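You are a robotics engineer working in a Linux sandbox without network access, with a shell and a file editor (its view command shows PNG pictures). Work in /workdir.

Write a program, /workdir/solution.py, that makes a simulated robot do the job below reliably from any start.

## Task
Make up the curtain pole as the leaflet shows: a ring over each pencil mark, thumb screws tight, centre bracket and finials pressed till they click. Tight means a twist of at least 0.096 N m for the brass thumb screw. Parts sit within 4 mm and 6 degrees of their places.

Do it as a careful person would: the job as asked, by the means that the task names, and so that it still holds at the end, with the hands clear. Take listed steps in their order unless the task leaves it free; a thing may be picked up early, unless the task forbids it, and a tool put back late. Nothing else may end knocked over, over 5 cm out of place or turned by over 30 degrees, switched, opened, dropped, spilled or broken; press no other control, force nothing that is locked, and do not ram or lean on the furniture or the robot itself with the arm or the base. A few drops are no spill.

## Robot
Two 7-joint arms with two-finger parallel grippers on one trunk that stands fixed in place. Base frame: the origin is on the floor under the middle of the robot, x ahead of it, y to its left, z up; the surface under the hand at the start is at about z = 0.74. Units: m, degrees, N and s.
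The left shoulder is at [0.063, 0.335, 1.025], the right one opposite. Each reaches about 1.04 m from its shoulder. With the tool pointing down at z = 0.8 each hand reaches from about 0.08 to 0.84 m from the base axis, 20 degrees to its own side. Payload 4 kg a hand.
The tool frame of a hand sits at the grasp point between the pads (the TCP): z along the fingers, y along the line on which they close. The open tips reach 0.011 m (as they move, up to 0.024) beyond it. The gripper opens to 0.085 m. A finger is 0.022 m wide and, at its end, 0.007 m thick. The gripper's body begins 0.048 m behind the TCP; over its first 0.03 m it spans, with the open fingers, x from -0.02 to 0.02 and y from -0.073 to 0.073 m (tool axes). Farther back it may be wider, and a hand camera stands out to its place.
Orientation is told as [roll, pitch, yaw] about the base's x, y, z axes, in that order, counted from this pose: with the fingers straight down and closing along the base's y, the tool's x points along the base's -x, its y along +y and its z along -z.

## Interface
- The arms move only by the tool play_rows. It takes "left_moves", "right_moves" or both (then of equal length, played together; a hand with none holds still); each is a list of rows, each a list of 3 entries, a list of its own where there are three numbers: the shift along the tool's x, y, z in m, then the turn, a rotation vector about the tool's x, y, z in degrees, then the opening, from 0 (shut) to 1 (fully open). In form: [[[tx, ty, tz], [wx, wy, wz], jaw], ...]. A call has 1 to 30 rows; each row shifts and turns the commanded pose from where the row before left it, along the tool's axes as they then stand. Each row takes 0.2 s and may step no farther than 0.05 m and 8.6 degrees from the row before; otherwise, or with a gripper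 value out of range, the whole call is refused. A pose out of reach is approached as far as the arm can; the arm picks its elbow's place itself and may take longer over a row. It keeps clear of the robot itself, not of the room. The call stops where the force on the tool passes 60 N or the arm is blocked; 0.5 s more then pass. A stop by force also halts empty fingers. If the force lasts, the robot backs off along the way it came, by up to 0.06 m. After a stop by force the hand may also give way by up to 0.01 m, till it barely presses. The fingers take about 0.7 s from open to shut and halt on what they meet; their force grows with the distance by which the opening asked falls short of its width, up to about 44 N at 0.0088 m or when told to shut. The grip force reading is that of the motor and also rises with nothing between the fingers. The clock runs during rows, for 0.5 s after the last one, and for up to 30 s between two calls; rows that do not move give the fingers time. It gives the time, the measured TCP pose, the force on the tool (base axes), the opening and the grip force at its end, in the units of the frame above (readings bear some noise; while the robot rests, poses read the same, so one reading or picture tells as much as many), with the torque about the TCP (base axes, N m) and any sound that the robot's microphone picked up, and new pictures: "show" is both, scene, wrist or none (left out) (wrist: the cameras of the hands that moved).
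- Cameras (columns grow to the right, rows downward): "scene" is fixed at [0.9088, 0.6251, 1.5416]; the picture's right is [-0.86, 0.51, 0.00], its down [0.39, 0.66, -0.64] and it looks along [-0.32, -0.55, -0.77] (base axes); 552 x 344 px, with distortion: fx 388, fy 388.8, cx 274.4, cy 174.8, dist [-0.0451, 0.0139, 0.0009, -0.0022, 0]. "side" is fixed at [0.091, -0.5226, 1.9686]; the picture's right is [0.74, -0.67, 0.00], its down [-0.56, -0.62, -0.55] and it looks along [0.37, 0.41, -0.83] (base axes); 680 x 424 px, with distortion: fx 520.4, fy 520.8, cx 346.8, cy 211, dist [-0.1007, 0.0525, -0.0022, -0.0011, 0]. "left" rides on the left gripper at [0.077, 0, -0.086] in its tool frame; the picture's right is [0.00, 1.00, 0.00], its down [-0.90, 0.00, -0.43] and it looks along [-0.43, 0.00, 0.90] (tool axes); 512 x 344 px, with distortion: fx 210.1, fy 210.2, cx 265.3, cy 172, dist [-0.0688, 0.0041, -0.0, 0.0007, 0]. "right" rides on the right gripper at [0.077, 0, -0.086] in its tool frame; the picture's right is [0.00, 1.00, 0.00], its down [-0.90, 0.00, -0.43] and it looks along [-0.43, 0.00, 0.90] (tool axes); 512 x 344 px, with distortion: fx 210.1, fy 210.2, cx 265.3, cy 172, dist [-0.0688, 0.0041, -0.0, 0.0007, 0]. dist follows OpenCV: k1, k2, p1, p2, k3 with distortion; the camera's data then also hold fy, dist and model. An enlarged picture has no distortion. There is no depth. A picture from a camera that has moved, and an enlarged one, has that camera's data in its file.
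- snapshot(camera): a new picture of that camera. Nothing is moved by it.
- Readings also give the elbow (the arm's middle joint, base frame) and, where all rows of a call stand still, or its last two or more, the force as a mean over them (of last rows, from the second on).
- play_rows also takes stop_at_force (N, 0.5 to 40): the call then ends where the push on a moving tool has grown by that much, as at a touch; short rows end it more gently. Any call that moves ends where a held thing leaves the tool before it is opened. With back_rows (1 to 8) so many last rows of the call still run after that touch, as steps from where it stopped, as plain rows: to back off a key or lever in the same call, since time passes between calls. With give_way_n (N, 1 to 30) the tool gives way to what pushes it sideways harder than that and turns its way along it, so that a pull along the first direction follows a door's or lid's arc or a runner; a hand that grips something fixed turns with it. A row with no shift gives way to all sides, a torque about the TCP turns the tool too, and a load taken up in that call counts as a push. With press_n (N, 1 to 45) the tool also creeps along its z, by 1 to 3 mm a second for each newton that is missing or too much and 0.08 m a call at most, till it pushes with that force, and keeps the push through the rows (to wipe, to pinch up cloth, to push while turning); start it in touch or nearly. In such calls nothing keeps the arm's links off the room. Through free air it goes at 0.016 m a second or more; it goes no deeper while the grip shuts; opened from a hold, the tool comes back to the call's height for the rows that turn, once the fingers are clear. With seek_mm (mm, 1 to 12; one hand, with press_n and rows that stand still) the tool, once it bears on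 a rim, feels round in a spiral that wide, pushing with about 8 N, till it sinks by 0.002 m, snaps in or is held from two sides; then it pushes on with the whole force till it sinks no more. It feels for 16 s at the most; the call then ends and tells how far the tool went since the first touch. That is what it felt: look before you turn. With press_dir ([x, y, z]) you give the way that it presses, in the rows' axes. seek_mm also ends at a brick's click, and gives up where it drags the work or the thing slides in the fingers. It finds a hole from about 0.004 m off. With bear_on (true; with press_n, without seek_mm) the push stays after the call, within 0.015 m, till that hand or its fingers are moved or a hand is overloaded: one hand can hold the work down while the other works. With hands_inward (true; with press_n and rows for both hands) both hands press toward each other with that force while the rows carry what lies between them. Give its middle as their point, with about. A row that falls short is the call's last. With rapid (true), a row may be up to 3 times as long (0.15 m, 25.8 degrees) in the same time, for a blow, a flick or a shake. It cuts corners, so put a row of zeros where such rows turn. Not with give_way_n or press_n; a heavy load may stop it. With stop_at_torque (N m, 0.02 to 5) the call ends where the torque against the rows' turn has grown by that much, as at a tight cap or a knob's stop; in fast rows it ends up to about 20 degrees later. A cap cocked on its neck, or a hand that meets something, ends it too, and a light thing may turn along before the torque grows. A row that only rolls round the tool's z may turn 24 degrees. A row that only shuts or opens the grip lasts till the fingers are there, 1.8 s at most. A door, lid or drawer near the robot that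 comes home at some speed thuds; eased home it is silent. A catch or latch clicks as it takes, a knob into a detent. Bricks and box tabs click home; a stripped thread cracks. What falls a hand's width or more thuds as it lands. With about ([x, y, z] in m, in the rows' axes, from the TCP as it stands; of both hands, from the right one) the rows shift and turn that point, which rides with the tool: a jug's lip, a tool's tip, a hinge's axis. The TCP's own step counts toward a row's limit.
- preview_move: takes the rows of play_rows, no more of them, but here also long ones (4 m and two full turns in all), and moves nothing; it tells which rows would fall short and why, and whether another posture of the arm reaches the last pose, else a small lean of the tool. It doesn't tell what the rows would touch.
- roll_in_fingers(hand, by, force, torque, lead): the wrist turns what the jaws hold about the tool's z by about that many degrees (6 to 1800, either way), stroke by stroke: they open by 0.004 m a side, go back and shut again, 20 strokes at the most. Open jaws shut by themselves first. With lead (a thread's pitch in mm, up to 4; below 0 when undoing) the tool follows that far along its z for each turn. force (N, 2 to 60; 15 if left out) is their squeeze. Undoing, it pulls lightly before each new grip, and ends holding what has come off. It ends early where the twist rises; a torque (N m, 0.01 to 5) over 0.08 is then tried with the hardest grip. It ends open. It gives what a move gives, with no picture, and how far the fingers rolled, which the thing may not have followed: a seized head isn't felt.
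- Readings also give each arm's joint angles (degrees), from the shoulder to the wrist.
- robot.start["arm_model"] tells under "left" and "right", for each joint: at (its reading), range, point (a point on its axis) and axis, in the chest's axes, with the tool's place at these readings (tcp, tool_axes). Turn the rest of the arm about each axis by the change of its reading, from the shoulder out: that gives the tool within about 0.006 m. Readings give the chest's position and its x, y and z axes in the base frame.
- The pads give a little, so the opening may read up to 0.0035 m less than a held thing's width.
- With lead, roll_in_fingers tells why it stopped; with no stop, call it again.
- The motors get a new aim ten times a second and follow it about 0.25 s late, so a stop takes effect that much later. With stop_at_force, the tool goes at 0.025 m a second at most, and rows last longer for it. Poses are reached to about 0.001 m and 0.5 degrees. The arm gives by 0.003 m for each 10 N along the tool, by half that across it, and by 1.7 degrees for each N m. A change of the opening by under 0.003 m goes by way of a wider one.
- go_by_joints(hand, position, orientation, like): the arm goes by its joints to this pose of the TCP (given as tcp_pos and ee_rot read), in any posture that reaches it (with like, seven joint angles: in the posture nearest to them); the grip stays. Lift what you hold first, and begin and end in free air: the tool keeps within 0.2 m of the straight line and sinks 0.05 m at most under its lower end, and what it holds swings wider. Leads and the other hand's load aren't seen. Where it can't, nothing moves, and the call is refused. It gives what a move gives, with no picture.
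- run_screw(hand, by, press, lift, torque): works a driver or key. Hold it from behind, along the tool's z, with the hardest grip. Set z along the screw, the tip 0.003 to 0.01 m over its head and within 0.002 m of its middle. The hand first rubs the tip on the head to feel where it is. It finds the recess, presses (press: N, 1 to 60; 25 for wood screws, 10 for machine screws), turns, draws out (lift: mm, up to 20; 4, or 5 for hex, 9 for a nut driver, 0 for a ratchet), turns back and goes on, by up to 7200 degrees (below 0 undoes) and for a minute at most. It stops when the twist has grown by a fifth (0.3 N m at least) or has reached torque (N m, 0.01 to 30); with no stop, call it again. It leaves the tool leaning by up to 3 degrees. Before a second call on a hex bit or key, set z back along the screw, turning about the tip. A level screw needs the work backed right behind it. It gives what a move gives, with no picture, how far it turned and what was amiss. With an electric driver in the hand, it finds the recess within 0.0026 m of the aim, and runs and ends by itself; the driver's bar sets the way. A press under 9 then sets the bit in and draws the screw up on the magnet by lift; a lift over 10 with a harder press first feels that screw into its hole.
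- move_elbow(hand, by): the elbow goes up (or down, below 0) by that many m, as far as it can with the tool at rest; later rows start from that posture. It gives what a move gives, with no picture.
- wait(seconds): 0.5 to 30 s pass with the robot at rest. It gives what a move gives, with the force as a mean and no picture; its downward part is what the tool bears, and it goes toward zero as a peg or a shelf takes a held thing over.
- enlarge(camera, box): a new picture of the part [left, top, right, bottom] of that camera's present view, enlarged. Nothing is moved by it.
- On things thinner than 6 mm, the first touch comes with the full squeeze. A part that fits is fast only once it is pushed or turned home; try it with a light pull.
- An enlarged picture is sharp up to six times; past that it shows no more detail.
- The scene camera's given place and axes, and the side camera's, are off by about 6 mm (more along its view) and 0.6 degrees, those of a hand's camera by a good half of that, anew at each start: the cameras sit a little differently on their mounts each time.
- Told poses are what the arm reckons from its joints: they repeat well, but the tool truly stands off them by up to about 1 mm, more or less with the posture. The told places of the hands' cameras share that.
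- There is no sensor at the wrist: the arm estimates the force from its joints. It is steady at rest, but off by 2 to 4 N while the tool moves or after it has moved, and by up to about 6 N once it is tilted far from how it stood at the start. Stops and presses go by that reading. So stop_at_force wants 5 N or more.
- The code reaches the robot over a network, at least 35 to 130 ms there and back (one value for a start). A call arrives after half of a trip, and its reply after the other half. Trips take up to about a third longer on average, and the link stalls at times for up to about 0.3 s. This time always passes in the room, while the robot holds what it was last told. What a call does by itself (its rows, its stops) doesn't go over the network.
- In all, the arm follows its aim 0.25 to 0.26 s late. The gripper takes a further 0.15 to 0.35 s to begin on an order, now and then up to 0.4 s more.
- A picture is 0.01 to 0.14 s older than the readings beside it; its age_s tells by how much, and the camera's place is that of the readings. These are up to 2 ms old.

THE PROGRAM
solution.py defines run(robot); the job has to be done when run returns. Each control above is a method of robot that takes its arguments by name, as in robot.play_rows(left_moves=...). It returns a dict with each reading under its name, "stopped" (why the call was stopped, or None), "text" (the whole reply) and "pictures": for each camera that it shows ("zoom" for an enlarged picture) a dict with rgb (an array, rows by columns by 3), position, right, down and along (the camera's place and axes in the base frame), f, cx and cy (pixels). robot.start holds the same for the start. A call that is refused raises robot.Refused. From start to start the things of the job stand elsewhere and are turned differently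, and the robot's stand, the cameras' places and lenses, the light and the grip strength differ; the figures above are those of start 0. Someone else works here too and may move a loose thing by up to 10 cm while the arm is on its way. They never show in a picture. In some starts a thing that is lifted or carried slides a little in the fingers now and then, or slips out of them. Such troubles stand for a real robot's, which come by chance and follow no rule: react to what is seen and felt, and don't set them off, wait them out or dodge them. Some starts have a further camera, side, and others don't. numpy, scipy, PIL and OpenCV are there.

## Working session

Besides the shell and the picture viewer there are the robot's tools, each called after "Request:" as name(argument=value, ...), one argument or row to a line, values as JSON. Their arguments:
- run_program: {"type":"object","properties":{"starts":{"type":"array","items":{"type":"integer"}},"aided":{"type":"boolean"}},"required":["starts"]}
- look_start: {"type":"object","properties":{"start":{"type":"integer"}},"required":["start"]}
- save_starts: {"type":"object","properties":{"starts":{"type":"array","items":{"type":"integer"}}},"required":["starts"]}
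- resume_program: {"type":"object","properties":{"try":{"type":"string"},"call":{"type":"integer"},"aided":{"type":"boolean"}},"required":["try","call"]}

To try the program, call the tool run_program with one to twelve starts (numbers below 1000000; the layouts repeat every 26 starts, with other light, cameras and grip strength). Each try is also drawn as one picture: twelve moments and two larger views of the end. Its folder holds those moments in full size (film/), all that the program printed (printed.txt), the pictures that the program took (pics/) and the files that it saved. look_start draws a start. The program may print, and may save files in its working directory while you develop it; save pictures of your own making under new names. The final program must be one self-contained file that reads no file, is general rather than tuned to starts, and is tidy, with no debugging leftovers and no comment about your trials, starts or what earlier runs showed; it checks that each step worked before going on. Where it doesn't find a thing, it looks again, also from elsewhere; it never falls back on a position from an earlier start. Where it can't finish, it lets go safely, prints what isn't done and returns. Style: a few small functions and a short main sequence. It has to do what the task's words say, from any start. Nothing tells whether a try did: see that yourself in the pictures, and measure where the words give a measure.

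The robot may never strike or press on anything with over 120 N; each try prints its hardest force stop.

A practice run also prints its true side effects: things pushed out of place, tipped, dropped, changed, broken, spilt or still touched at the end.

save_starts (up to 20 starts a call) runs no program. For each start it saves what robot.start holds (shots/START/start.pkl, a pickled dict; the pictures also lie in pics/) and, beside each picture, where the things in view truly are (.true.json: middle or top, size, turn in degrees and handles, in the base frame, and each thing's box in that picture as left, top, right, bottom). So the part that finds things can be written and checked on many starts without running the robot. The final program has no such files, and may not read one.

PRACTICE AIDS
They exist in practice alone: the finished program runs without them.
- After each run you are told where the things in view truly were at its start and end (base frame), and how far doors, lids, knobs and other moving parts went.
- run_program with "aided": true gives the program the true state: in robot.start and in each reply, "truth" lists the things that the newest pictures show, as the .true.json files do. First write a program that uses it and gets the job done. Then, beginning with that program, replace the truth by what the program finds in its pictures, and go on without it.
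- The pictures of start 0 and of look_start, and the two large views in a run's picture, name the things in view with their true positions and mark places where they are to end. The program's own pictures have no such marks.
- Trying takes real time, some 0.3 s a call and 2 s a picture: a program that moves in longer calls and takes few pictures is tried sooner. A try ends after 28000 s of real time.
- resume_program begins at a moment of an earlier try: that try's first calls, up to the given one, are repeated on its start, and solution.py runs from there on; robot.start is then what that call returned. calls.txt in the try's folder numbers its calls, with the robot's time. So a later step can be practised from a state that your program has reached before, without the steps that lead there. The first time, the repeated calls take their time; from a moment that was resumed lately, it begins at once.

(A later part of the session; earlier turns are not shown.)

```bash
cd /workdir/dev; cat g_survey.py g_find.py
```

```text
# ---------------------------------------------------------------- taking stock of the table

OVERHEAD, IN_FRONT = (0.6, 25), (0.485, 33)      # x and lean of a hand that looks down on the table
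VIEWS = [(y, *stand) for ys, stand in (((-0.02, 0.12, 0.26, 0.4), OVERHEAD), ((0.24, 0.04), IN_FRONT),
                                       ((-0.1, -0.24, -0.38, -0.52), OVERHEAD), ((-0.5, -0.2), IN_FRONT)) for y in ys]
CELL, CORNER, CELLS = 0.003, np.array([0.2, -1.1, 0.0015]), (28, 680, 370)      # a grid over the table; z, y, x
ANYTHING, BLACK, BRASS, WIRE, BARE = range(5)
LEAST_LIKENESS = 0.27
STOCK = {BATTEN: (1, ANYTHING), RACK: (1, ANYTHING), CRADLE: (1, ANYTHING), BLOCK: (1, ANYTHING), POLE: (2, BLACK),
         CENTRE: (1, BLACK), END: (2, BLACK), FINIAL: (2, BRASS), RING: (6, WIRE), SCREW: (2, BRASS)}


def ramp(values, low, high):
    return np.clip((values - low) / (high - low), 0, 1)


def places_of(cells):
    """The x and y of cells of the grid's lowest layer, given by their numbers."""
    return CORNER[:2] + CELL * np.stack(np.divmod(cells, CELLS[2])[::-1], axis=-1)


def short_lines(level):
    """Thin dark lines in an image, without those that run straight across it for longer than a ring is wide."""
    lines = ramp(cv2.morphologyEx(level, cv2.MORPH_BLACKHAT, np.ones((7, 7), np.uint8)), 0.15, 0.5)
    bars = [cv2.line(np.zeros((49, 49), np.uint8), (0, 24 - k), (48, 24 + k), 1) for k in range(-16, 17)]
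    long = np.max([cv2.morphologyEx(cv2.dilate(lines, None), cv2.MORPH_OPEN, bar) for bar in bars], axis=0)
    return np.maximum(lines - long, 0)


def materials(picture):
    """How far each pixel shows anything, black metal, brass, thin wire or the bare table, judged by the table's colour."""
    level = np.log(cv2.GaussianBlur(picture.rgb, (0, 0), 0.7) + 4)
    table = np.median(level[level[..., 2] >= np.quantile(level[..., 2], 0.75)], axis=0)
    red, green, blue = np.moveaxis(level - table, -1, 0).astype(np.float32)
    black = ramp(-green, 0.55, 0.95) * ramp(red - blue, 0.45, 0.25)
    return np.array([np.maximum(black, ramp(red - blue, 0.1, 0.25)), black, ramp(green - (red + blue) / 2, 0.06, 0.16),
                     short_lines(2 * blue - red), ramp(green, -0.5, -0.3) * ramp(np.abs(red - blue), 0.16, 0.08)])


@functools.lru_cache(None)
def points_within(kind):
    """Points spread at random through a kind's body, about its middle."""
    points = np.random.default_rng(0).uniform(kind.corners.min(0), kind.corners.max(0), (3000, 3))
    faces = [ConvexHull(solid, qhull_options="QJ").equations for solid in kind.solids]
    return points[np.any([(points @ f[:, :3].T + f[:, 3]).max(1) < -0.0007 for f in faces], axis=0)] - kind.middle


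class Overview:
    """Pictures of the table from above. What has been found in them is struck out, so that it is found only once."""

    def __init__(self, pictures):
        self.pictures, self.top = pictures, None
        self.shows = [materials(p) for p in pictures]
        self.open = [np.float32([1 - p.blind] * 4) for p in pictures]

    def find_table(self):
        """The outline of the table top."""
        bare = np.max([self.level(p, shows[BARE], 0) for p, shows in zip(self.pictures, self.shows)], axis=0)
        bare = cv2.morphologyEx(np.uint8(bare > 0.5), cv2.MORPH_OPEN, np.ones((3, 3), np.uint8))
        rim = max(cv2.findContours(bare, cv2.RETR_EXTERNAL, cv2.CHAIN_APPROX_SIMPLE)[0], key=cv2.contourArea)
        self.top = cv2.fillConvexPoly(np.zeros_like(bare), cv2.convexHull(rim), 1) > 0
        return np.float32(CORNER[:2] + CELL * cv2.convexHull(rim)[:, 0])

    @staticmethod
    def level(picture, image, layer):
        """An image as it would lie on one layer of the grid."""
        M = picture.view @ pose(CORNER + (0, 0, TABLE + CELL * layer))
        lens = [[picture.f, 0, picture.centre[0]], [0, picture.f, picture.centre[1]], [0, 0, 1]]
        return cv2.warpPerspective(image, lens @ (M[:3, [0, 1, 3]] * (CELL, CELL, 1)), CELLS[:0:-1],
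                                   flags=cv2.INTER_LINEAR | cv2.WARP_INVERSE_MAP)

    def strike(self, thing):
        """Wood is left open to the search for metal, which may lie on it."""
        wooden = STOCK[thing.kind][1] == ANYTHING
        for picture, weights in zip(self.pictures, self.open):
            weights[ANYTHING if wooden else slice(None), picture.paint(thing.kind.body, thing.pose, 0.0015) > 0] = 0
            weights[:, picture.paint(thing.kind.dark, thing.pose, 0.0015) > 0] = 0

    def carve(self, material):
        """For each cell of the grid, the share of the pictures that show this material there."""
        images = [np.dstack([shows[material] * w[material], w[material]]) for shows, w in zip(self.shows, self.open)]
        sums = np.array([sum(self.level(p, image, k) for p, image in zip(self.pictures, images)) for k in range(CELLS[0])])
        return (sums[..., 0] + 0.1) / (sums[..., 1] + 0.3) * self.top

    def likeness(self, kind, T, material):
        """How much more of the material lies within a thing's outline than just around it."""
        sums = np.full((2, 2), 1e-3) * (0, 1)
        for picture, shows, weights in zip(self.pictures, self.shows, self.open):
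            mask = picture.paint(kind.solids, T)
            for k, region in enumerate((mask > 0, cv2.dilate(mask, np.ones((7, 7), np.uint8)) > mask)):
                sums[k] += shows[material][region] @ weights[material][region], weights[material][region].sum()
        return sums[0, 0] / (sums[0, 1] + 20) - sums[1, 0] / sums[1, 1]

    def guesses(self, kind, rest, filled, starts):
        """The poses in which a thing, resting so over one of these cells, lies best within the filled cells."""
        within, found = points_within(kind)[:120], []
        for yaw in yaws(kind, rest, np.clip(0.5 / np.ptp(within, axis=0).max(), 2, 15)):
            x, y, z = np.round((apply(turn(Z, yaw) @ rest, within) - CORNER * Z) / CELL).astype(int).T
            steps = (np.clip(z, 0, CELLS[0] - 1) * CELLS[1] + y) * CELLS[2] + x
            likely = starts[np.argsort(filled.take(starts[:, None] + steps[:12], mode="clip").sum(1))[-400:]]
            shares = filled.take(likely[:, None] + steps, mode="clip").mean(1)
            found += [(shares[k], likely[k], yaw) for k in np.argsort(shares)[-16:]]
        return [standing(*places_of(cell), TABLE, yaw) @ rest @ pose(-kind.middle) for _, cell, yaw in sorted(found)[-16:]]

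    @staticmethod
    def guesses_askew(kind, filled):
        """The same for a thing that lies any way at all: many poses at random, bettered by ever smaller random steps."""
        within, chance = points_within(kind)[:120] / CELL, np.random.default_rng(0)
        filled = filled - ndimage.uniform_filter(filled, (1, 31, 31))
        cells = np.argwhere(filled > 0.7 * filled.max())[:, ::-1]
        turned = Rotation.from_quat(chance.normal(size=(4000, 4))).as_matrix()
        places = chance.choice(cells, 4000) - np.einsum("nij,nj->ni", turned, chance.choice(within, 4000))
        shares = np.zeros(4000)
        for step in np.geomspace(1.5, 0.2, 60):
            tilts = Rotation.from_rotvec(chance.normal(size=places.shape) * step / np.abs(within).max()).as_matrix()
            new_turned, new_places = tilts @ turned, places + chance.normal(size=places.shape) * step / 2
            points = new_turned @ within.T + new_places[..., None]
            new_shares = ndimage.map_coordinates(filled, points.transpose(1, 0, 2)[::-1], order=1).mean(1)
            better = new_shares > shares
            turned[better], places[better], shares[better] = new_turned[better], new_places[better], new_shares[better]
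            kept = np.argsort(-shares)[:max(int(0.9 * len(shares)), 24)]
            turned, places, shares = turned[kept], places[kept], shares[kept]
        return [pose(CORNER + TABLE * Z + CELL * p, R) @ pose(-kind.middle) for p, R in zip(places, turned)]

    def refined(self, kind, guesses, material, spread=ON_TABLE):
        """The likeness and the pose of the best guess, fitted to the nearest pictures."""
        best = max(((self.likeness(kind, T, material), T) for T in guesses), key=first)
        thing = Thing(kind, best[1])
        near = sorted(self.pictures, key=lambda p: abs(p.tool[1, 3] - thing.middle[1]))[:7 if kind is BATTEN else 4]
        fitted = fit(near, thing, spread, 0.012 if kind in (BATTEN, POLE) else 0.004, pose(thing.middle))[0]
        return max(best, (self.likeness(kind, fitted, material) + 0.04, fitted), key=first)

    def find(self, kind):
        """The thing of this kind that shows best, if any; its rivals are the resting poses that show about as well."""
        material = STOCK[kind][1]
        filled = self.carve(material)
        starts = np.flatnonzero(ndimage.maximum_filter(filled[:20].max(0), 15 if kind is RING else 3) > 0.5)
        if not len(starts):
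            return None
        best, T = max((self.refined(kind, self.guesses(kind, rest, filled, starts), material) for rest in kind.rests), key=first)
        thing = Thing(kind, T)
        if material != ANYTHING:
            likeness, T = self.refined(kind, self.guesses_askew(kind, filled), material, ANY_WAY)
            log('      askew', round(float(best), 2), round(float(likeness), 2))
            if likeness > best + 0.04:
                best, thing.pose, thing.doubtful = likeness, T, True
            nearest = starts[np.argsort(np.linalg.norm(places_of(starts) - thing.middle[:2], axis=1))[:100]]
            rivals = [self.refined(kind, self.guesses(kind, rest, filled, nearest), material) for rest in kind.rests]
            thing.rivals = [T for likeness, T in rivals if likeness > best - 0.12]
            if kind is END:       # standing, it looks much the same after a quarter turn
                thing.rivals += [T @ turn(Z, 90) for T in thing.rivals if T[2, 2] > 0.99]
            thing.doubtful |= len(thing.rivals) > 1
        log('   ', kind.name, round(float(best), 2), np.round(thing.middle, 3), thing.doubtful, len(thing.rivals))
        return thing if best > LEAST_LIKENESS else None

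    def held_by(self, holder):
        """The rings that stand in the rack, or the half poles that lie in the cradle."""
        kind, material = (RING, BRASS) if holder.kind is RACK else (POLE, BLACK)
        found = [self.refined(kind, [T], material) for T in slots_of(holder)]
        log('    slots', [round(float(s), 2) for s, _ in found])
        return [Thing(kind, T, rivals=[T]) for likeness, T in found if likeness > LEAST_LIKENESS]


def above(cell, y, x, lean):
    """Bring the nearer hand's camera over the table; gives the arm."""
    arm = cell.arms["left" if y > -0.06 else "right"]
    arm.other.park()
    arm.travel(shift(x, np.clip(y, min(VIEWS)[0], max(VIEWS)[0]), 1.03) @ leaning(0, lean))
    return arm


def overview_pictures(cell):
    pictures = []
    for view in VIEWS:
        arm = above(cell, *view)
        pictures.append(arm.picture((92, 4, 440, 238)))
        if arm.load:
            pictures[-1].paint(arm.load.kind.body, arm.load.pose, 0.01, pictures[-1].blind)
    return pictures


def spigot_shows(pictures, T):
    """How much detail the pictures show where a half pole at T would have its spigot."""
    detail = [np.abs(cv2.Laplacian(np.log(cv2.GaussianBlur(p.rgb[..., 1], (0, 0), 1.5) + 10), -1))
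              [p.paint([box((0, 210, 0), (10, 10, 4))], T) > p.blind] for p in pictures]
    return np.concatenate(detail + [[0]]).mean()


def roll_of(cell, pictures, ring):
    """A lying ring's pose with its eyelet where brass shows beside the hoop; a standing ring has it down."""
    rolled = [ring.pose @ turn(Y, degrees) for degrees in range(0, 360, 5)]
    if abs(ring.pose[2, 1]) < 0.35:
        return max(rolled, key=lambda T: T[2, 2])
    view = Overview(pictures)
    for thing in cell.things:
        view.strike(thing)
    log('    eyelet', np.round([view.likeness(EYELET, T, BRASS) for T in rolled[::2]], 1))
    return max(rolled, key=lambda T: view.likeness(EYELET, T, BRASS))


def look_closer(cell, thing):
    """Settle by three enlarged pictures how a thing lies, and which way round if it is a half pole or a ring."""
    points, step = apply(thing.pose, thing.kind.corners), 0.04 if thing.kind is POLE else 0.16
    views = ((step, 0.64, 25), (0, *IN_FRONT), (-step, 0.58, 25))
    pictures = [above(cell, thing.middle[1] + aside, *stand).look(points, 0.02) for aside, *stand in views]
    believed, frame = thing.pose, pose(thing.middle)
    trials = [(T, ON_TABLE, 0) for T in thing.rivals] + [(T, ANY_WAY, 0.1) for T in [believed] + thing.rivals]
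    fits = [(fit(pictures, thing, spread, 0.007, frame, slack=0.0015), handicap) for thing.pose, spread, handicap in trials]
    thing.pose = believed
    accept(thing, *max(fits, key=lambda pair: pair[0][1] - pair[1])[0])
    if thing.kind is RING:
        thing.pose = roll_of(cell, pictures, thing)
    if thing.kind is POLE:
        thing.pose = max(thing.pose, thing.pose @ END_FOR_END, key=lambda T: spigot_shows(pictures, T))
    log('    CLOSER', thing.kind.name, np.round(thing.middle, 4), np.round(thing.pose[:3, 1], 2), np.round(thing.pose[:3, 2], 2))


def take_stock(cell, pictures):
    """Find the batten and all loose things anew; what is seated on the batten or held in a hand is kept.
    A part that was missed in its place is given up there only if it turns up on the table."""
    view = Overview(pictures)
    cell.table = view.find_table()
    (cell.front, cell.right), cell.left = cell.table.min(0), cell.table[:, 1].max()
    batten = view.find(BATTEN)
    expect(batten, "the batten is not to be seen")
    cell.batten = cell.batten or batten
    cell.batten.pose = batten.pose @ turn(Z, 180 * (batten.pose[0, 0] < 0))
    missed = [t for t in cell.seated() if t.missing]
    cell.things = [cell.batten] + [t for t in cell.things if t.carrier and t not in missed]
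    for thing in [cell.batten] + cell.seated():
        view.strike(thing)
    for kind, (count, _) in STOCK.items():
        while sum(t.kind is kind for t in cell.things) < count and (thing := view.find(kind)):
            for found in (view.held_by(thing) if kind in (RACK, CRADLE) else []) + [thing]:
                cell.things.append(found)
                view.strike(found)
        cell.things += [t for t in missed if t.kind is kind][:max(count - sum(t.kind is kind for t in cell.things), 0)]


def settle_doubts(cell, kinds):
    """Look closer at the loose things of these kinds, and at all that the overview left in doubt."""
    for thing in cell.things:
        if thing.carrier is None and (thing.doubtful or thing.kind in kinds):
            look_closer(cell, thing)


def get_ready(cell):
    """Find everything, and learn from the batten how the hand cameras sit on their mounts."""
    pictures = overview_pictures(cell)
    take_stock(cell, pictures)
    close = []
    for arm in cell.arms.values():
        arm.other.park()
        close += batten_pictures(arm)
    agreement = calibrate(cell, close)
    log('CAL', agreement, len(close))
    expect(agreement > 0.7, "the batten does not look as it should")
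    take_stock(cell, pictures)
    settle_doubts(cell, [POLE])
# ---------------------------------------------------------------- finding things

ON_TABLE = (8, 8, 0.3, 0.1, 0.1, 8)
ANY_WAY = (6, 6, 6, 12, 12, 12)
IN_HAND = (1.5, 0.5, 1.5, 0.7, 1.5, 0.7)
SLID = (6, 0.5, 6, 1.5, 12, 1.5)
FEW = 20         # so many points of an outline are too few to judge by
NEARBY = [shift(x=0.005 * e) for e in ENDS] + [shift(y=0.008 * k * e) for k in (1, 2, 3) for e in ENDS]


def accept(thing, T, agreement, count, least=0.5):
    """Where the pictures agree with a thing's model, its pose is brought up to date."""
    agrees = agreement > least and count > FEW
    if agrees:
        thing.pose = T
    return agrees


def see_standing(arm, thing, reach):
    """Look at a loose thing; gives False if it is seen not to be where it was believed."""
    spread = (5, 5, 1, 2, 2, 5) if thing.kind is RING else ON_TABLE
    picture = arm.look(apply(thing.pose, thing.kind.corners), 0.003 + reach)
    T, agreement, count = fit([picture], thing, spread, reach, pose(thing.middle))
    return accept(thing, T, agreement, count) or count <= FEW


def see_seam(picture, ring):
    """Turn a ring's model about its axis by the dark seam that crosses its wire opposite the eyelet.
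    Gives whether the seam was seen; far from where it is expected, it has to show plainly."""
    eye = apply(inv(picture.view @ ring.pose), (0, 0, 0))
    a = np.arctan2(eye[0], eye[2]) + np.radians(np.arange(-62, 62.1, 0.5))
    out = np.c_[np.sin(a), 0 * a, np.cos(a)]
    side = unit(out * (out @ eye - RING_RADIUS)[:, None] + Y * eye[1])
    across = np.cross(side, np.cross(Y, out))
    skin = np.stack([RING_RADIUS * out + RING_WIRE * unit(side + k * across) for k in np.linspace(-0.5, 0.5, 5)])
    uv = picture.pixels(apply(picture.view @ ring.pose, skin))
    level = np.log(picture.colours(uv)[..., :2].sum(2) + 10)
    dips = (ndimage.grey_closing(np.pad(level, ((0, 0), (9, 9)), "edge"), (1, 11))[:, 9:-9] - level)
    dip = np.median(dips * ~picture.under(picture.blind, uv), axis=0) * np.where(out[:, 2] > 0.9, 1, 0.4)
    log('    seam', round(np.degrees(a[dip.argmax()]), 1), round(float(dip.max()), 2))
    if dip.max() > 0.12:
        ring.pose = ring.pose @ turn(Y, np.degrees(a[dip.argmax()]))
    return dip.max() > 0.12


def see_load(arm):
    """Look at the thing in the fingers, allowing that it may have slid or swung about the line on which they close."""
    thing, frame = arm.load, arm.pose @ shift(z=0.012)
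    near = box((0, 30, 0), (16, 60, 16)) if thing.kind is POLE else thing.kind.corners
    picture = arm.look(apply(thing.pose, near), 0.009)
    firm, slid = fit([picture], thing, IN_HAND, 0.004, frame), fit([picture], thing, SLID, 0.012, frame)
    seen = accept(thing, *(slid if slid[1] > firm[1] + 0.08 else firm))
    if seen and thing.kind is RING:
        see_seam(picture, thing)
    return seen


def fits_from(pictures, thing, spread, frame, offsets):
    """Fits that begin at the believed pose and at these offsets from it (in the frame); the best comes first."""
    believed, fits = thing.pose, []
    for offset in [UPRIGHT] + offsets:
        if not fits or fits[0][1] < 0.96:
            thing.pose = frame @ offset @ inv(frame) @ believed
            fits.append(fit(pictures, thing, spread, 0.004, frame @ offset))
    thing.pose = believed
    return sorted(fits, key=lambda f: -f[1] * min(f[2] / (0.7 * fits[0][2] + 1), 1) - 0.04 * (f is fits[0]))


def check_batten(arm, y):
    """Look at the batten around this place along it. Its long edges agree anywhere, so the best fit must stand out."""
    batten = arm.cell.batten
    picture = arm.look(apply(batten.pose, box((0, 1000 * np.clip(y, -0.17, 0.17), 22), (75, 160, 0))), 0.007)
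    fits = fits_from([picture], batten, (3, 3, 0.3, 0.03, 0.03, 0.6), batten.pose @ shift(y=y), NEARBY)
    least = np.clip(fits[len(fits) // 2][1] + 0.2, 0.45, 0.7)
    expect(accept(batten, *fits[0], least), "the batten is not where it was")


def batten_pictures(arm):
    """Close pictures of the batten from several sides."""
    cell, pictures = arm.cell, []
    middle = cell.batten.pose @ shift(0, 0.06 * arm.out, PLATE_TOP)
    for heading, lean, distance in ((0, 30, 0.22), (-50, 50, 0.24), (0, 65, 0.26), (45, 50, 0.24)):
        try:
            arm.travel(viewpoint(middle[:3, 3], yaw_of(middle) + heading * arm.out, lean, distance))
        except Trouble:
            continue
        pictures.append(arm.look(apply(middle, box((0, 0, 0), (60, 230, 0)))))
    return pictures
```

```bash
cd /workdir/dev; cat f_arm.py e_parts.py
```

```text
# ---------------------------------------------------------------- the room and the arms

CAMERA_AS_TOLD = shift(0.0769, 0, -0.0861) @ turn(Y, -25.5) @ turn(Z, 90)
FULL_GAP = 0.085


class Trouble(Exception):
    """A step did not work out."""


def expect(condition, complaint):
    if not condition:
        raise Trouble(complaint)


def moved_balls(T, balls):
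    """Balls carried by each of the poses T."""
    T = np.reshape(T, (-1, 4, 4))
    centres = np.einsum("nij,mj->nmi", T[:, :3, :3], balls[:, :3]) + T[:, None, :3, 3]
    return np.c_[centres.reshape(-1, 3), np.tile(balls[:, 3], len(T))]


def link_balls(side, joints):
    elbow, wrist, _ = forward(side, np.atleast_2d(joints))
    points = [SHOULDERS[side] + s * (elbow - SHOULDERS[side]) for s in np.linspace(0.4, 1, 5)]
    points = np.vstack(points + [elbow + s * (wrist - elbow) for s in np.linspace(0.2, 1, 5)])
    return np.c_[points, np.full(len(points), 0.058)]


def crowding(gaps):
    """A cost for passing this close to things; infinite where something would be touched."""
    return np.inf if gaps.min() < 0.0008 else np.sum((np.clip(0.01 - gaps, 0, None) / 0.005) ** 2)


class Cell:
    """The robot and all that is known of the table."""

    def __init__(self, robot):
        self.robot, self.reply = robot, dict(robot.start)
        self.arms = {side: Arm(self, side) for side in OUTWARD}
        self.things, self.batten = [], None
        self.front, self.right, self.left = 0.45, -0.54, 0.44
        self.table, self.pressed = None, None
        self.chance, self.variety = np.random.default_rng(0), 0.0      # so that a try that failed is not just repeated

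    def call(self, control, **arguments):
        """Any control but a camera; a click is put down to the part that was last pressed."""
        reply = getattr(self.robot, control)(**arguments)
        self.reply.update(reply)
        for arm in self.arms.values():
            arm.pose = arm.told_pose()
        if self.pressed and any(sound in reply.get("heard", "") for sound in ("snap", "click")):
            self.pressed.fast = True
        return reply

    def loose(self, kind):
        return [t for t in self.things if t.kind is kind and t.carrier is None]

    def seated(self, kind=None):
        return [t for t in self.things if t.carrier is self.batten and kind in (None, t.kind)]

    def on_table(self, x, y):
        return cv2.pointPolygonTest(self.table, (float(x), float(y)), False) >= 0

    def keep_out(self):
        """The table, the space past its ends, and the space behind the work, where the leaflet stands."""
        boxes = [(shift(self.front + 0.48, 0, TABLE - 0.1), (1, 3, 0.1984)),
                 (shift(0.5, self.left + 0.572, 1), (3, 1, 3)), (shift(0.5, self.right - 0.58, 0.3), (3, 1, 1))]
        if self.batten is None:
            return boxes + [(shift(1, 0, TABLE), (1.1, 3, 0.24)), (shift(1.35, 0, 1), (1, 3, 1))]
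        places = apply(inv(self.batten.pose), [t.pose[:3, 3] for t in self.things if t.carrier is None])
        rear = places[np.abs(places[:, 1]) < 0.38, 0].max() + 0.07
        return boxes + [(self.batten.pose @ shift(rear) @ turn(Y, 15) @ shift(0.15, 0, 0.18), (0.3, 0.7, 0.4))]

    def obstacles(self, ignore=(), more=()):
        things = [t for t in self.things if t not in ignore and not isinstance(t.carrier, Arm)]
        return boxes_of(things, self.keep_out() + list(more))


def gaps_to(obstacles, balls):
    """The least distance from the balls to each box."""
    frames, halves = obstacles
    gaps = np.full(len(frames), 1.0)
    low, high = balls[:, :3].min(0), balls[:, :3].max(0)
    middle = np.abs(frames[:, :3, :3] @ ((low + high) / 2) + frames[:, :3, 3]) - halves
    near = (middle < np.abs(frames[:, :3, :3]) @ ((high - low) / 2) + 0.08).all(1)
    out = np.abs(balls[:, :3] @ np.swapaxes(frames[near, :3, :3], 1, 2) + frames[near, None, :3, 3]) - halves[near, None]
    distance = np.linalg.norm(np.maximum(out, 0), axis=2) + np.minimum(out.max(2), 0) - balls[:, 3]
    gaps[near] = distance.min(1)
    return gaps


def along_path(poses, step=0.015):
    """Poses on the straight lines through these, no farther apart than the step and 10 degrees."""
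    path = [poses[0][None]]
    for A, B in zip(poses, poses[1:]):
        offset, rotation = B[:3, 3] - A[:3, 3], rotvec(A.T[:3, :3] @ B[:3, :3])
        shares = np.linspace(0, 1, int(max(np.linalg.norm(offset) / step, np.linalg.norm(rotation) / 10)) + 2)[1:, None]
        path.append(np.tile(A, (len(shares), 1, 1)))
        path[-1][:, :3, :3] = A[:3, :3] @ Rotation.from_rotvec(shares * rotation, degrees=True).as_matrix()
        path[-1][:, :3, 3] += shares * offset
    return np.vstack(path)


def over(T, height=0.99):
    """A pose above T and above all that stands on the table."""
    return shift(-0.02, 0, max(0.01, height - T[2, 3])) @ T


class Arm:
    def __init__(self, cell, side):
        self.cell, self.side, self.out = cell, side, OUTWARD[side]
        self.camera, self.offsets = CAMERA_AS_TOLD, []
        self.aim = self.pose = self.told_pose()
        self.opening, self.grip, self.lane = FULL_GAP, None, []

    def read(self, name):
        return np.array(self.cell.reply[f"{self.side}_{name}"])

    def told_pose(self):
        return pose(self.read("tcp_pos"), Rotation.from_euler("xyz", self.read("ee_rot"), degrees=True).as_matrix() @ TOOL_DOWN)

    @property
    def gap(self):
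        return float(self.read("finger_gap"))

    @property
    def other(self):
        return self.cell.arms["right" if self.side == "left" else "left"]

    @property
    def load(self):
        return next((t for t in self.cell.things if t.carrier is self), None)

    @property
    def rest(self):
        return shift(0.6, 0.38 * self.out, 1.04) @ leaning(0, 22)

    def balls(self):
        balls = hand_balls(self.gap)
        return np.vstack([balls, moved_balls(self.load.local, self.load.kind.balls)]) if self.load else balls

    # planning

    def strains(self, poses):
        """For each posture of the arm, its joint angles at these poses, and how hard it is to go through them so."""
        joints, strain = map(np.array, zip(*[postures(self.side, T) for T in poses]))
        wrist_roll = np.abs(np.diff(joints[..., 4], axis=0)).max(0, initial=0)
        return joints.swapaxes(0, 1), strain.max(0) + np.minimum(wrist_roll / 90, 1.5) ** 2

    def roomy(self, poses, obstacles, near=None):
        """The strains and first joint angles of the postures in which the links stay clear at these poses; the
        easiest comes first, if need be with a liking for those near to given joint angles."""
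        joints, strain = self.strains(poses)
        for k in np.argsort(strain if near is None else strain + np.abs(joints[:, 0] - near).max(1) / 100):
            if np.isfinite(strain[k]) and gaps_to(obstacles, link_balls(self.side, joints[k])).min() > 0.005:
                yield strain[k], joints[k, 0]

    def cost(self, poses, openings, obstacles):
        """How hard it is for the hand to pass through these poses in straight lines, with an opening for each leg."""
        balls = [moved_balls(along_path(poses[n:n + 2]), hand_balls(gap)) for n, gap in enumerate(openings)]
        cost = crowding(gaps_to(obstacles, np.vstack(balls)))
        return cost + next(self.roomy(poses, obstacles), [np.inf])[0] if np.isfinite(cost) else cost

    def body(self, joints, balls):
        return np.vstack([link_balls(self.side, joints), moved_balls(forward(self.side, joints)[2], balls)])

    def swing_test(self, obstacles, ends, margin):
        """A test of the straight way between two sets of joint angles: the arm must keep the margin from everything,
        or at least stay as far off as it is at the ends of its whole route."""
        own, others = self.balls(), self.other.body(self.other.read("joint angles"), self.other.balls()[::3])

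        def gaps(joints):
            balls = self.body(joints, own)
            big = balls[balls[:, 3] > 0.0075]
            return np.append(gaps_to(obstacles, balls), (cdist(big[:, :3], others[:, :3]) - big[:, 3:] - others[:, 3]).min())

        def clear(start, end):
            way = np.linspace(start, end, int(np.abs(end - start).max() / 3) + 3)
            return all((gaps(joints) > least).all() for joints in (way[len(way) // 2], way[1::5], way))

        least = np.minimum(margin, gaps(np.array(ends)) - 0.002)
        return clear

    def lifted(self, T, joints, clear):
        """Joint angles for T that are near to these and can be reached from them; failing that, the same."""
        choices, strain = postures(self.side, T)
        best = np.argsort(strain + np.abs(choices - joints).max(1) / 10)[:3]
        return next((choices[k] for k in best if np.isfinite(strain[k]) and clear(joints, choices[k])), joints)

    def detours(self, start, end):
        """Joint angles halfway between two sets, with the hand lifted, and more and more scattered."""
        scatter = self.cell.chance.normal(size=(150, 7))
        vias = (start + end) / 2 + np.linspace(0, 1, 150)[:, None] * (scatter * (20, 15, 20, 20, 25, 25, 25) - (0, 25, 0, 0, 0, 0, 0))
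        tips = forward(self.side, vias)[2][:, :3, 3]
        allowed = ((vias > JOINT_LOW + 12) & (vias < JOINT_HIGH - 12)).all(1) & (vias[:, 1] > 5)
        return vias[allowed & (tips[:, 0] > 0.4) & (tips[:, 2] > 0.95) & (tips[:, 2] < 1.25)]

    def chains(self, now, end, T, clear):
        """Ever wider ways between two sets of joint angles; a load is kept low if it can be, lest it fall far."""
        yield [now, end]
        for height in (0.91, 0.99) if self.load else (0.99,):
            up, down = self.lifted(over(self.pose, height), now, clear), self.lifted(over(T, height), end, clear)
            yield from ([now, *stops, end] for stops in ([down], [up], [up, down]))
        yield from ([now, *stops, down, end] for via in self.detours(up, down) for stops in ([up, via], [via]))

    def route(self, poses, margin):
        """Joint angles along a clear way to the first of these poses."""
        obstacles, now = self.cell.obstacles(), self.read("joint angles")
        for _, end in itertools.islice(self.roomy(poses, obstacles, now), 4):
            clear = self.swing_test(obstacles, (now, end), margin)
            for chain in self.chains(now, end, poses[0], clear):
                if all(clear(a, b) for a, b in zip(chain, chain[1:])):
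                    return chain
        return None

    def stays_near_line(self, start, end):
        """Whether the tool keeps near its straight line on the straight way between two sets of joint angles."""
        track = forward(self.side, np.linspace(start, end, 21))[2][:, :3, 3]
        return (np.linalg.norm(track - np.linspace(track[0], track[-1], 21), axis=1).max() < 0.12
                and track[:, 2].min() > track[[0, -1], 2].min() - 0.03 and np.abs(end - start).max() < 150)

    # moving

    def swing(self, T, joints):
        """Go by the joints; False if the robot will not."""
        orientation = Rotation.from_matrix(T[:3, :3] @ TOOL_DOWN).as_euler("xyz", degrees=True)
        try:
            stopped = self.cell.call("go_by_joints", hand=self.side, position=T[:3, 3].tolist(),
                                     orientation=orientation.tolist(), like=joints.tolist())["stopped"]
        except self.cell.robot.Refused:
            return False
        self.aim = self.pose if stopped else T
        expect(not stopped, stopped)
        return True

    def follow(self, start, end, T):
        """Go the straight way between two sets of joint angles, to the pose T: in one swing if that can be done,
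        else by halves, and the shortest pieces by rows."""
        middle = (start + end) / 2
        halfway = forward(self.side, middle)[2]
        if self.stays_near_line(start, end) and self.swing(T, end):
            return
        if np.abs(end - start).max() < 25:
            self.go(halfway, T)
        else:
            self.follow(start, middle, halfway)
            self.follow(middle, end, T)

    def travel(self, *poses):
        """Go through free air to the first pose, in a posture that suits the others too."""
        self.lane = []
        expect(np.isfinite(self.strains(poses)[1].min()), f"the {self.side} hand cannot reach there")
        chain = self.route(poses, 0.02)
        if chain is None:
            self.move(over(self.pose), stop_at_force=15)
            chain = self.route(poses, 0.02) or self.route(poses, 0.008)
        expect(chain, f"the {self.side} arm has no clear way")
        for start, end in zip(chain, chain[1:]):
            if end is not start:
                self.follow(start, end, poses[0] if end is chain[-1] else forward(self.side, end)[2])

    def park(self):
        if apart(self.pose, self.rest)[0] > 0.02:
            self.travel(self.rest)

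    def rows(self, poses, speed, spin):
        """Rows that take the aim through these poses; each makes up for the rounding of the one before."""
        rows = []
        for goal in poses:
            start = self.aim
            distance, degrees = apart(start, goal)
            count = int(max(distance / speed, degrees / spin) / 0.2) + 1
            for k in range(count):
                step = inv(self.aim) @ between(start, goal, (k + 1) / count)
                offset, rotation = step[:3, 3].round(4), rotvec(step).round(1)
                rows.append([offset.tolist(), rotation.tolist(), self.opening / FULL_GAP])
                self.aim = self.aim @ twist(np.r_[offset, np.radians(rotation)])
        return rows

    def still(self, count=1):
        return [[[0, 0, 0], [0, 0, 0], self.opening / FULL_GAP]] * count

    def play(self, rows, **options):
        """Gives the reason if the rows were cut short; the robot then aims at where the hand is."""
        reply = self.cell.call("play_rows", **{f"{self.side}_moves": rows}, **options)
        stopped = reply["stopped"] or next((remark for remark in reply if "out of reach" in remark), None)
        if stopped:
            self.aim = self.pose
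        return stopped

    def move(self, *poses, speed=0.12, spin=40, **options):
        """Straight lines through these poses; gives the reason if the move was stopped."""
        rows = self.rows(poses, speed, spin)
        for k in range(0, len(rows), 30):
            stopped = self.play(rows[k:k + 30], **options)
            if stopped:
                return stopped
        return None

    def go(self, *poses, **options):
        """A move through free air."""
        stopped = self.move(*poses, **options)
        distance, degrees = apart(self.pose, self.aim)
        if distance > 0.0018 or degrees > 0.9:
            self.aim = self.pose
        expect(not stopped and distance < 0.015, stopped or f"the {self.side} hand fell short")

    def settle(self, T):
        """Go to T and trim the aim until the measured pose agrees."""
        if apart(self.pose, T)[0] > 0.002:
            self.go(T, speed=0.06)
        for _ in range(2):
            distance, degrees = apart(self.pose, T)
            if distance > 0.0008 or degrees > 0.7:
                self.trim(T)

    def trim(self, T):
        self.move(between(self.aim, self.aim @ inv(self.pose) @ T, 0.6))

    def open_to(self, opening):
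        self.opening = float(np.clip(opening, 0, FULL_GAP))
        self.play(self.still())

    def push(self, direction, newtons, slack=0.005):
        """Push along a direction (batten axes) until the force has grown by so much, and ease off.
        The arm gives about 1 mm for each newton; the slack is the free way allowed for besides."""
        way = (slack + 0.001 * newtons) * self.cell.batten.pose[:3, :3] @ direction
        if not self.move(pose(way) @ self.pose, speed=0.015, stop_at_force=newtons):
            self.move(self.pose)

    def bear_down(self, newtons):
        self.play(self.still(8), press_n=newtons, press_dir=(-self.pose[2, :3]).tolist(), bear_on=True)
        self.aim = self.pose

    # looking

    def picture(self, frame):
        """An enlarged picture. Its camera's place tells where the hand has come to rest since the last reading,
        but for a steady offset between the two."""
        data = self.cell.robot.enlarge(camera=self.side, box=[int(v) for v in frame])["pictures"]["zoom"]
        axes = Rotation.from_matrix(np.column_stack([data["right"], data["down"], data["along"]])).as_matrix()
        tool, told = pose(data["position"], axes) @ inv(CAMERA_AS_TOLD), self.told_pose()
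        self.offsets.append(np.r_[told[:3, 3] - tool[:3, 3], np.radians(rotvec(told @ inv(tool)))])
        offset = twist(np.median(self.offsets, axis=0))
        self.pose = pose(tool[:3, 3] + offset[:3, 3], offset[:3, :3] @ tool[:3, :3])
        return Picture(data, self)

    def look(self, points, margin=0.01):
        """An enlarged picture that takes in these points (base frame)."""
        lens = self.cell.robot.start["pictures"][self.side]
        size = np.array(lens["rgb"].shape[1::-1])
        seen = apply(inv(self.pose @ self.camera), np.atleast_2d(points))
        seen[:, 2] = np.maximum(seen[:, 2], 0.03)
        ray = np.clip(np.vstack([(seen[:, :2] + m) / seen[:, 2:] for m in (-margin, margin)]), -1.5, 1.5)
        uv = (lens["cx"], lens["cy"]) + lens["f"] * ray * (1 + lens["dist"][0] * np.sum(ray ** 2, 1, keepdims=True))
        uv = np.clip(uv, 0, size)
        span = size * max(1 / 6, (np.ptp(uv, axis=0) / size).max())
        corner = np.clip((uv.min(0) + uv.max(0) - span) / 2, 0, size - span)
        return self.picture(np.r_[corner, corner + span])


def viewpoint(target, heading, lean, distance):
    """The tool pose that puts the target in the middle of the hand camera's picture."""
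    camera = pose(R=(leaning(heading, lean) @ CAMERA_AS_TOLD)[:3, :3])
    return pose(target) @ camera @ shift(z=-distance) @ inv(CAMERA_AS_TOLD)


# ---------------------------------------------------------------- the parts
# Frames: brackets, rings and poles have y along the pole; screws and finials stand on their origin, z up;
# the batten has its origin on the table under its middle and x away from the robot. Sizes are in mm.

TABLE = 0.74
PLATE_TOP, POLE_AXIS, BLOCK_TOP = 0.024, 0.090, 0.106
MARKS = (0.064, 0.108, 0.152)
RING_RADIUS, RING_WIRE, POLE_RADIUS = 0.0187, 0.0024, 0.008


class Kind:
    """What a sort of thing looks like (layers of cue, solids, solids that only hide) and the room it takes."""

    def __init__(self, name, layers, room):
        self.name, self.layers, self.spare = name, layers, []
        self.room = np.array(room, float) / 1000
        self.solids = [solid for _, solids, _ in layers for solid in solids]
        self.body = self.solids + [solid for _, _, hiders in layers for solid in hiders]
        self.dark = [solid for cue, solids, _ in layers for solid in solids if cue is DARK]
        self.balls = np.vstack([self._fill(*b) for b in self.room])
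        self.corners = np.vstack([box(*b) for b in room])
        self.middle = (self.corners.min(0) + self.corners.max(0)) / 2

    @staticmethod
    def _fill(centre, size):
        radius = min(size.min() / 2, 0.008)
        spans = [np.linspace(radius - s / 2, s / 2 - radius, int(np.ceil(s / radius / 2))) for s in size]
        return [np.r_[centre + p, radius] for p in itertools.product(*spans)]


def hoop(pieces=20):
    a = np.linspace(0, 2 * np.pi, pieces + 1)
    beads = [ball(1000 * RING_RADIUS * np.array([np.sin(t), 0, np.cos(t)]), 1000 * RING_WIRE, 60) for t in a]
    return [np.vstack(pair) for pair in zip(beads, beads[1:])]


ENDS = (1, -1)
PLATES = [box((0, 0, 23), (48, 52, 2))] + [box((0, 212 * e, 23), (52, 76, 2)) for e in ENDS]
SHOES = [box((0, 193 * e, 28), (45, 42, 8)) for e in ENDS]
LINES = [box((0, 1000 * y * e, 22), (68, 2, 0.2)) for y in MARKS for e in ENDS]
BATTEN = Kind("batten", [(DARK, PLATES + LINES, SHOES), (WARM, [box((0, 0, 11), (75, 500, 22), 1.5)], PLATES + SHOES)],
              [((0, 0, 12), (75, 500, 24)), ((0, 0, 30), (10, 20, 12)),
               ((0, 193, 28), (45, 42, 8)), ((0, -193, 28), (45, 42, 8))])
CENTRE = Kind("centre bracket",
              [(DARK, [box((0, 0, 67.7), (25, 72, 28.6), 3.2), box((0, 0, 35), (14, 14, 60), 0.7),
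                       box((0, 0, 9), (25.4, 36, 18), 1)], []),
               (DARK, [lathe((0, 20 * e, 82), Z, (0, 3.1)) for e in ENDS], [])],
              [((0, 0, 67.7), (25, 72, 28.6)), ((0, 0, 35), (14, 14, 40)), ((0, 0, 9), (26, 36, 18))])
END = Kind("end bracket",
           [(DARK, [lathe((0, 0, 66), Y, (-6.9, 13.1), (-6.3, 13.7), (6.3, 13.7), (6.9, 13.1)),
                    box((0, 0, 30), (13.7, 13.7, 56), 0.5),
                    np.vstack([box((0, 0, 2), (30, 24, 4)), box((0, 0, 2), (24, 30, 4))])], [])],
           [((0, 0, 66), (27, 14, 27)), ((0, 0, 30), (14, 14, 52)), ((0, 0, 2), (30, 30, 4))])
POLE = Kind("half pole",
            [(DARK, [lathe((0, 0, 0), Y, (0, 6.8), (1.2, 7.9), (200.5, 7.9), (201.5, 7))],
              [lathe((0, 0, 0), Y, (190, 4.7), (216, 4.7))])],
            [((0, 101, 0), (15, 202, 7)), ((0, 101, 0), (7, 202, 15)), ((0, 209, 0), (8, 14, 8))])
SCREW = Kind("thumb screw",
             [(WARM, [lathe((0, 0, 0), Z, (10, 9.9), (21.5, 9.9), (22, 9.4)), lathe((0, 0, 0), Z, (0, 2.9), (11, 2.9))], [])],
             [((0, 0, 16), (19, 19, 12)), ((0, 0, 5), (6, 6, 10))])
FINIAL = Kind("finial",
              [(WARM, [ball((0, 0, 33.5), 16.1), lathe((0, 0, 0), Z, (0, 11), (1, 12), (11.5, 12), (15.5, 8))], [])],
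              [((0, 0, 33.5), (30, 30, 32)), ((0, 0, 9), (23, 23, 18))])
RING = Kind("ring", [(WARM, hoop(), [])],
            [((0, 0, 19), (28, 5, 5)), ((0, 0, -22), (28, 5, 11)), ((18, 0, 0), (7, 5, 36)), ((-18, 0, 0), (7, 5, 36))])
EYELET = Kind("eyelet", [(WARM, [lathe((0, 0, -24.5), Y, (-0.9, 3.5), (0.9, 3.5))], [])], [((0, 0, -24.5), (7, 2, 7))])
RACK = Kind("ring rack", [(WARM, [box((0, 0, 3), (60.5, 211, 6)), box((0, 0, 19), (32, 210, 26))], [])],
            [((0, 0, 3), (60, 210, 6)), ((0, 0, 19), (32, 210, 26))])
CRADLE = Kind("pole cradle", [(WARM, [box((0, 0, 3), (88, 132, 6))] + [box((0, 58 * e, 12), (88, 16, 24)) for e in ENDS], [])],
              [((0, 0, 3), (88, 132, 6))] + [((0, 58 * e, 12), (88, 16, 24)) for e in ENDS])
BLOCK = Kind("screw block", [(WARM, [box((0, 0, 9), (40, 100, 18))], [])], [((0, 0, 9), (40, 100, 18))])
WORK = Kind("curtain pole", [(DARK, [], [])], [((0, 0, 72), (28, 72, 100)), ((0, 0, 78), (44, 420, 52))])


def resting(kind, *orientations):
    """Poses of a kind's middle, over a point of the table, when it rests in these orientations."""
    points = np.vstack(kind.solids) - kind.middle
    return [shift(z=-apply(R, points)[:, 2].min()) @ R for R in orientations]


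UPRIGHT, END_FOR_END = np.eye(4), shift(y=0.2015) @ turn(Z, 180)
IN_CRADLE, IN_RACK, RACK_PITCH = 0.024, 0.041, 0.034
for _kind in (BATTEN, RACK, CRADLE, BLOCK):
    _kind.rests = resting(_kind, UPRIGHT)
CENTRE.rests = resting(CENTRE, UPRIGHT, turn(Y, 90), turn(X, 180))
END.rests = resting(END, UPRIGHT, turn(Y, 91), turn(X, 96.1))
SCREW.rests = resting(SCREW, UPRIGHT, turn(Y, 90), turn(X, 180))
FINIAL.rests = resting(FINIAL, UPRIGHT, turn(Y, 83))
POLE.rests = resting(POLE, UPRIGHT)
RING.rests = resting(RING, turn(X, 90))


def yaws(kind, rest, step):
    """The different ways in which a kind, resting so, can be turned on the table."""
    upright = abs(rest[2, 2]) > 0.99
    if upright and kind in (SCREW, FINIAL):
        return [0]
    return np.arange(0, 180 if upright and kind is not POLE else 360, step)


def slots_of(holder):
    """Where rings stand in the rack, or half poles lie in the cradle."""
    if holder.kind is RACK:
        return [holder.pose @ shift(0, RACK_PITCH * (k - 2.5), IN_RACK) for k in range(6)]
    return [holder.pose @ shift(0.026 * side, -0.101, IN_CRADLE) for side in ENDS]


class Thing:
    """A thing on the table, in a hand, or seated on the batten; `local` is its pose in that carrier's frame,
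    `place` the pose on the batten for which it is meant."""

    def __init__(self, kind, T, rivals=()):
        self.kind, self.carrier, self.local, self.place = kind, None, T, None
        self.rivals, self.doubtful, self.missing, self.fast = list(rivals), False, False, False

    @property
    def middle(self):
        return apply(self.pose, self.kind.middle)

    @property
    def pose(self):
        return self.local if self.carrier is None else self.carrier.pose @ self.local

    @pose.setter
    def pose(self, T):
        self.local = T if self.carrier is None else inv(self.carrier.pose) @ T

    def ride(self, carrier):
        T = self.pose
        self.carrier = carrier
        self.pose = T


def boxes_of(things, more=()):
    """The room these things take: for each box, the pose that takes base coordinates to its own, and its half size."""
    boxes = [(t.pose @ pose(centre), size) for t in things for centre, size in t.kind.room] + list(more)
    return np.reshape([inv(T) for T, _ in boxes], (-1, 4, 4)), np.reshape([size for _, size in boxes], (-1, 3)) / 2
```

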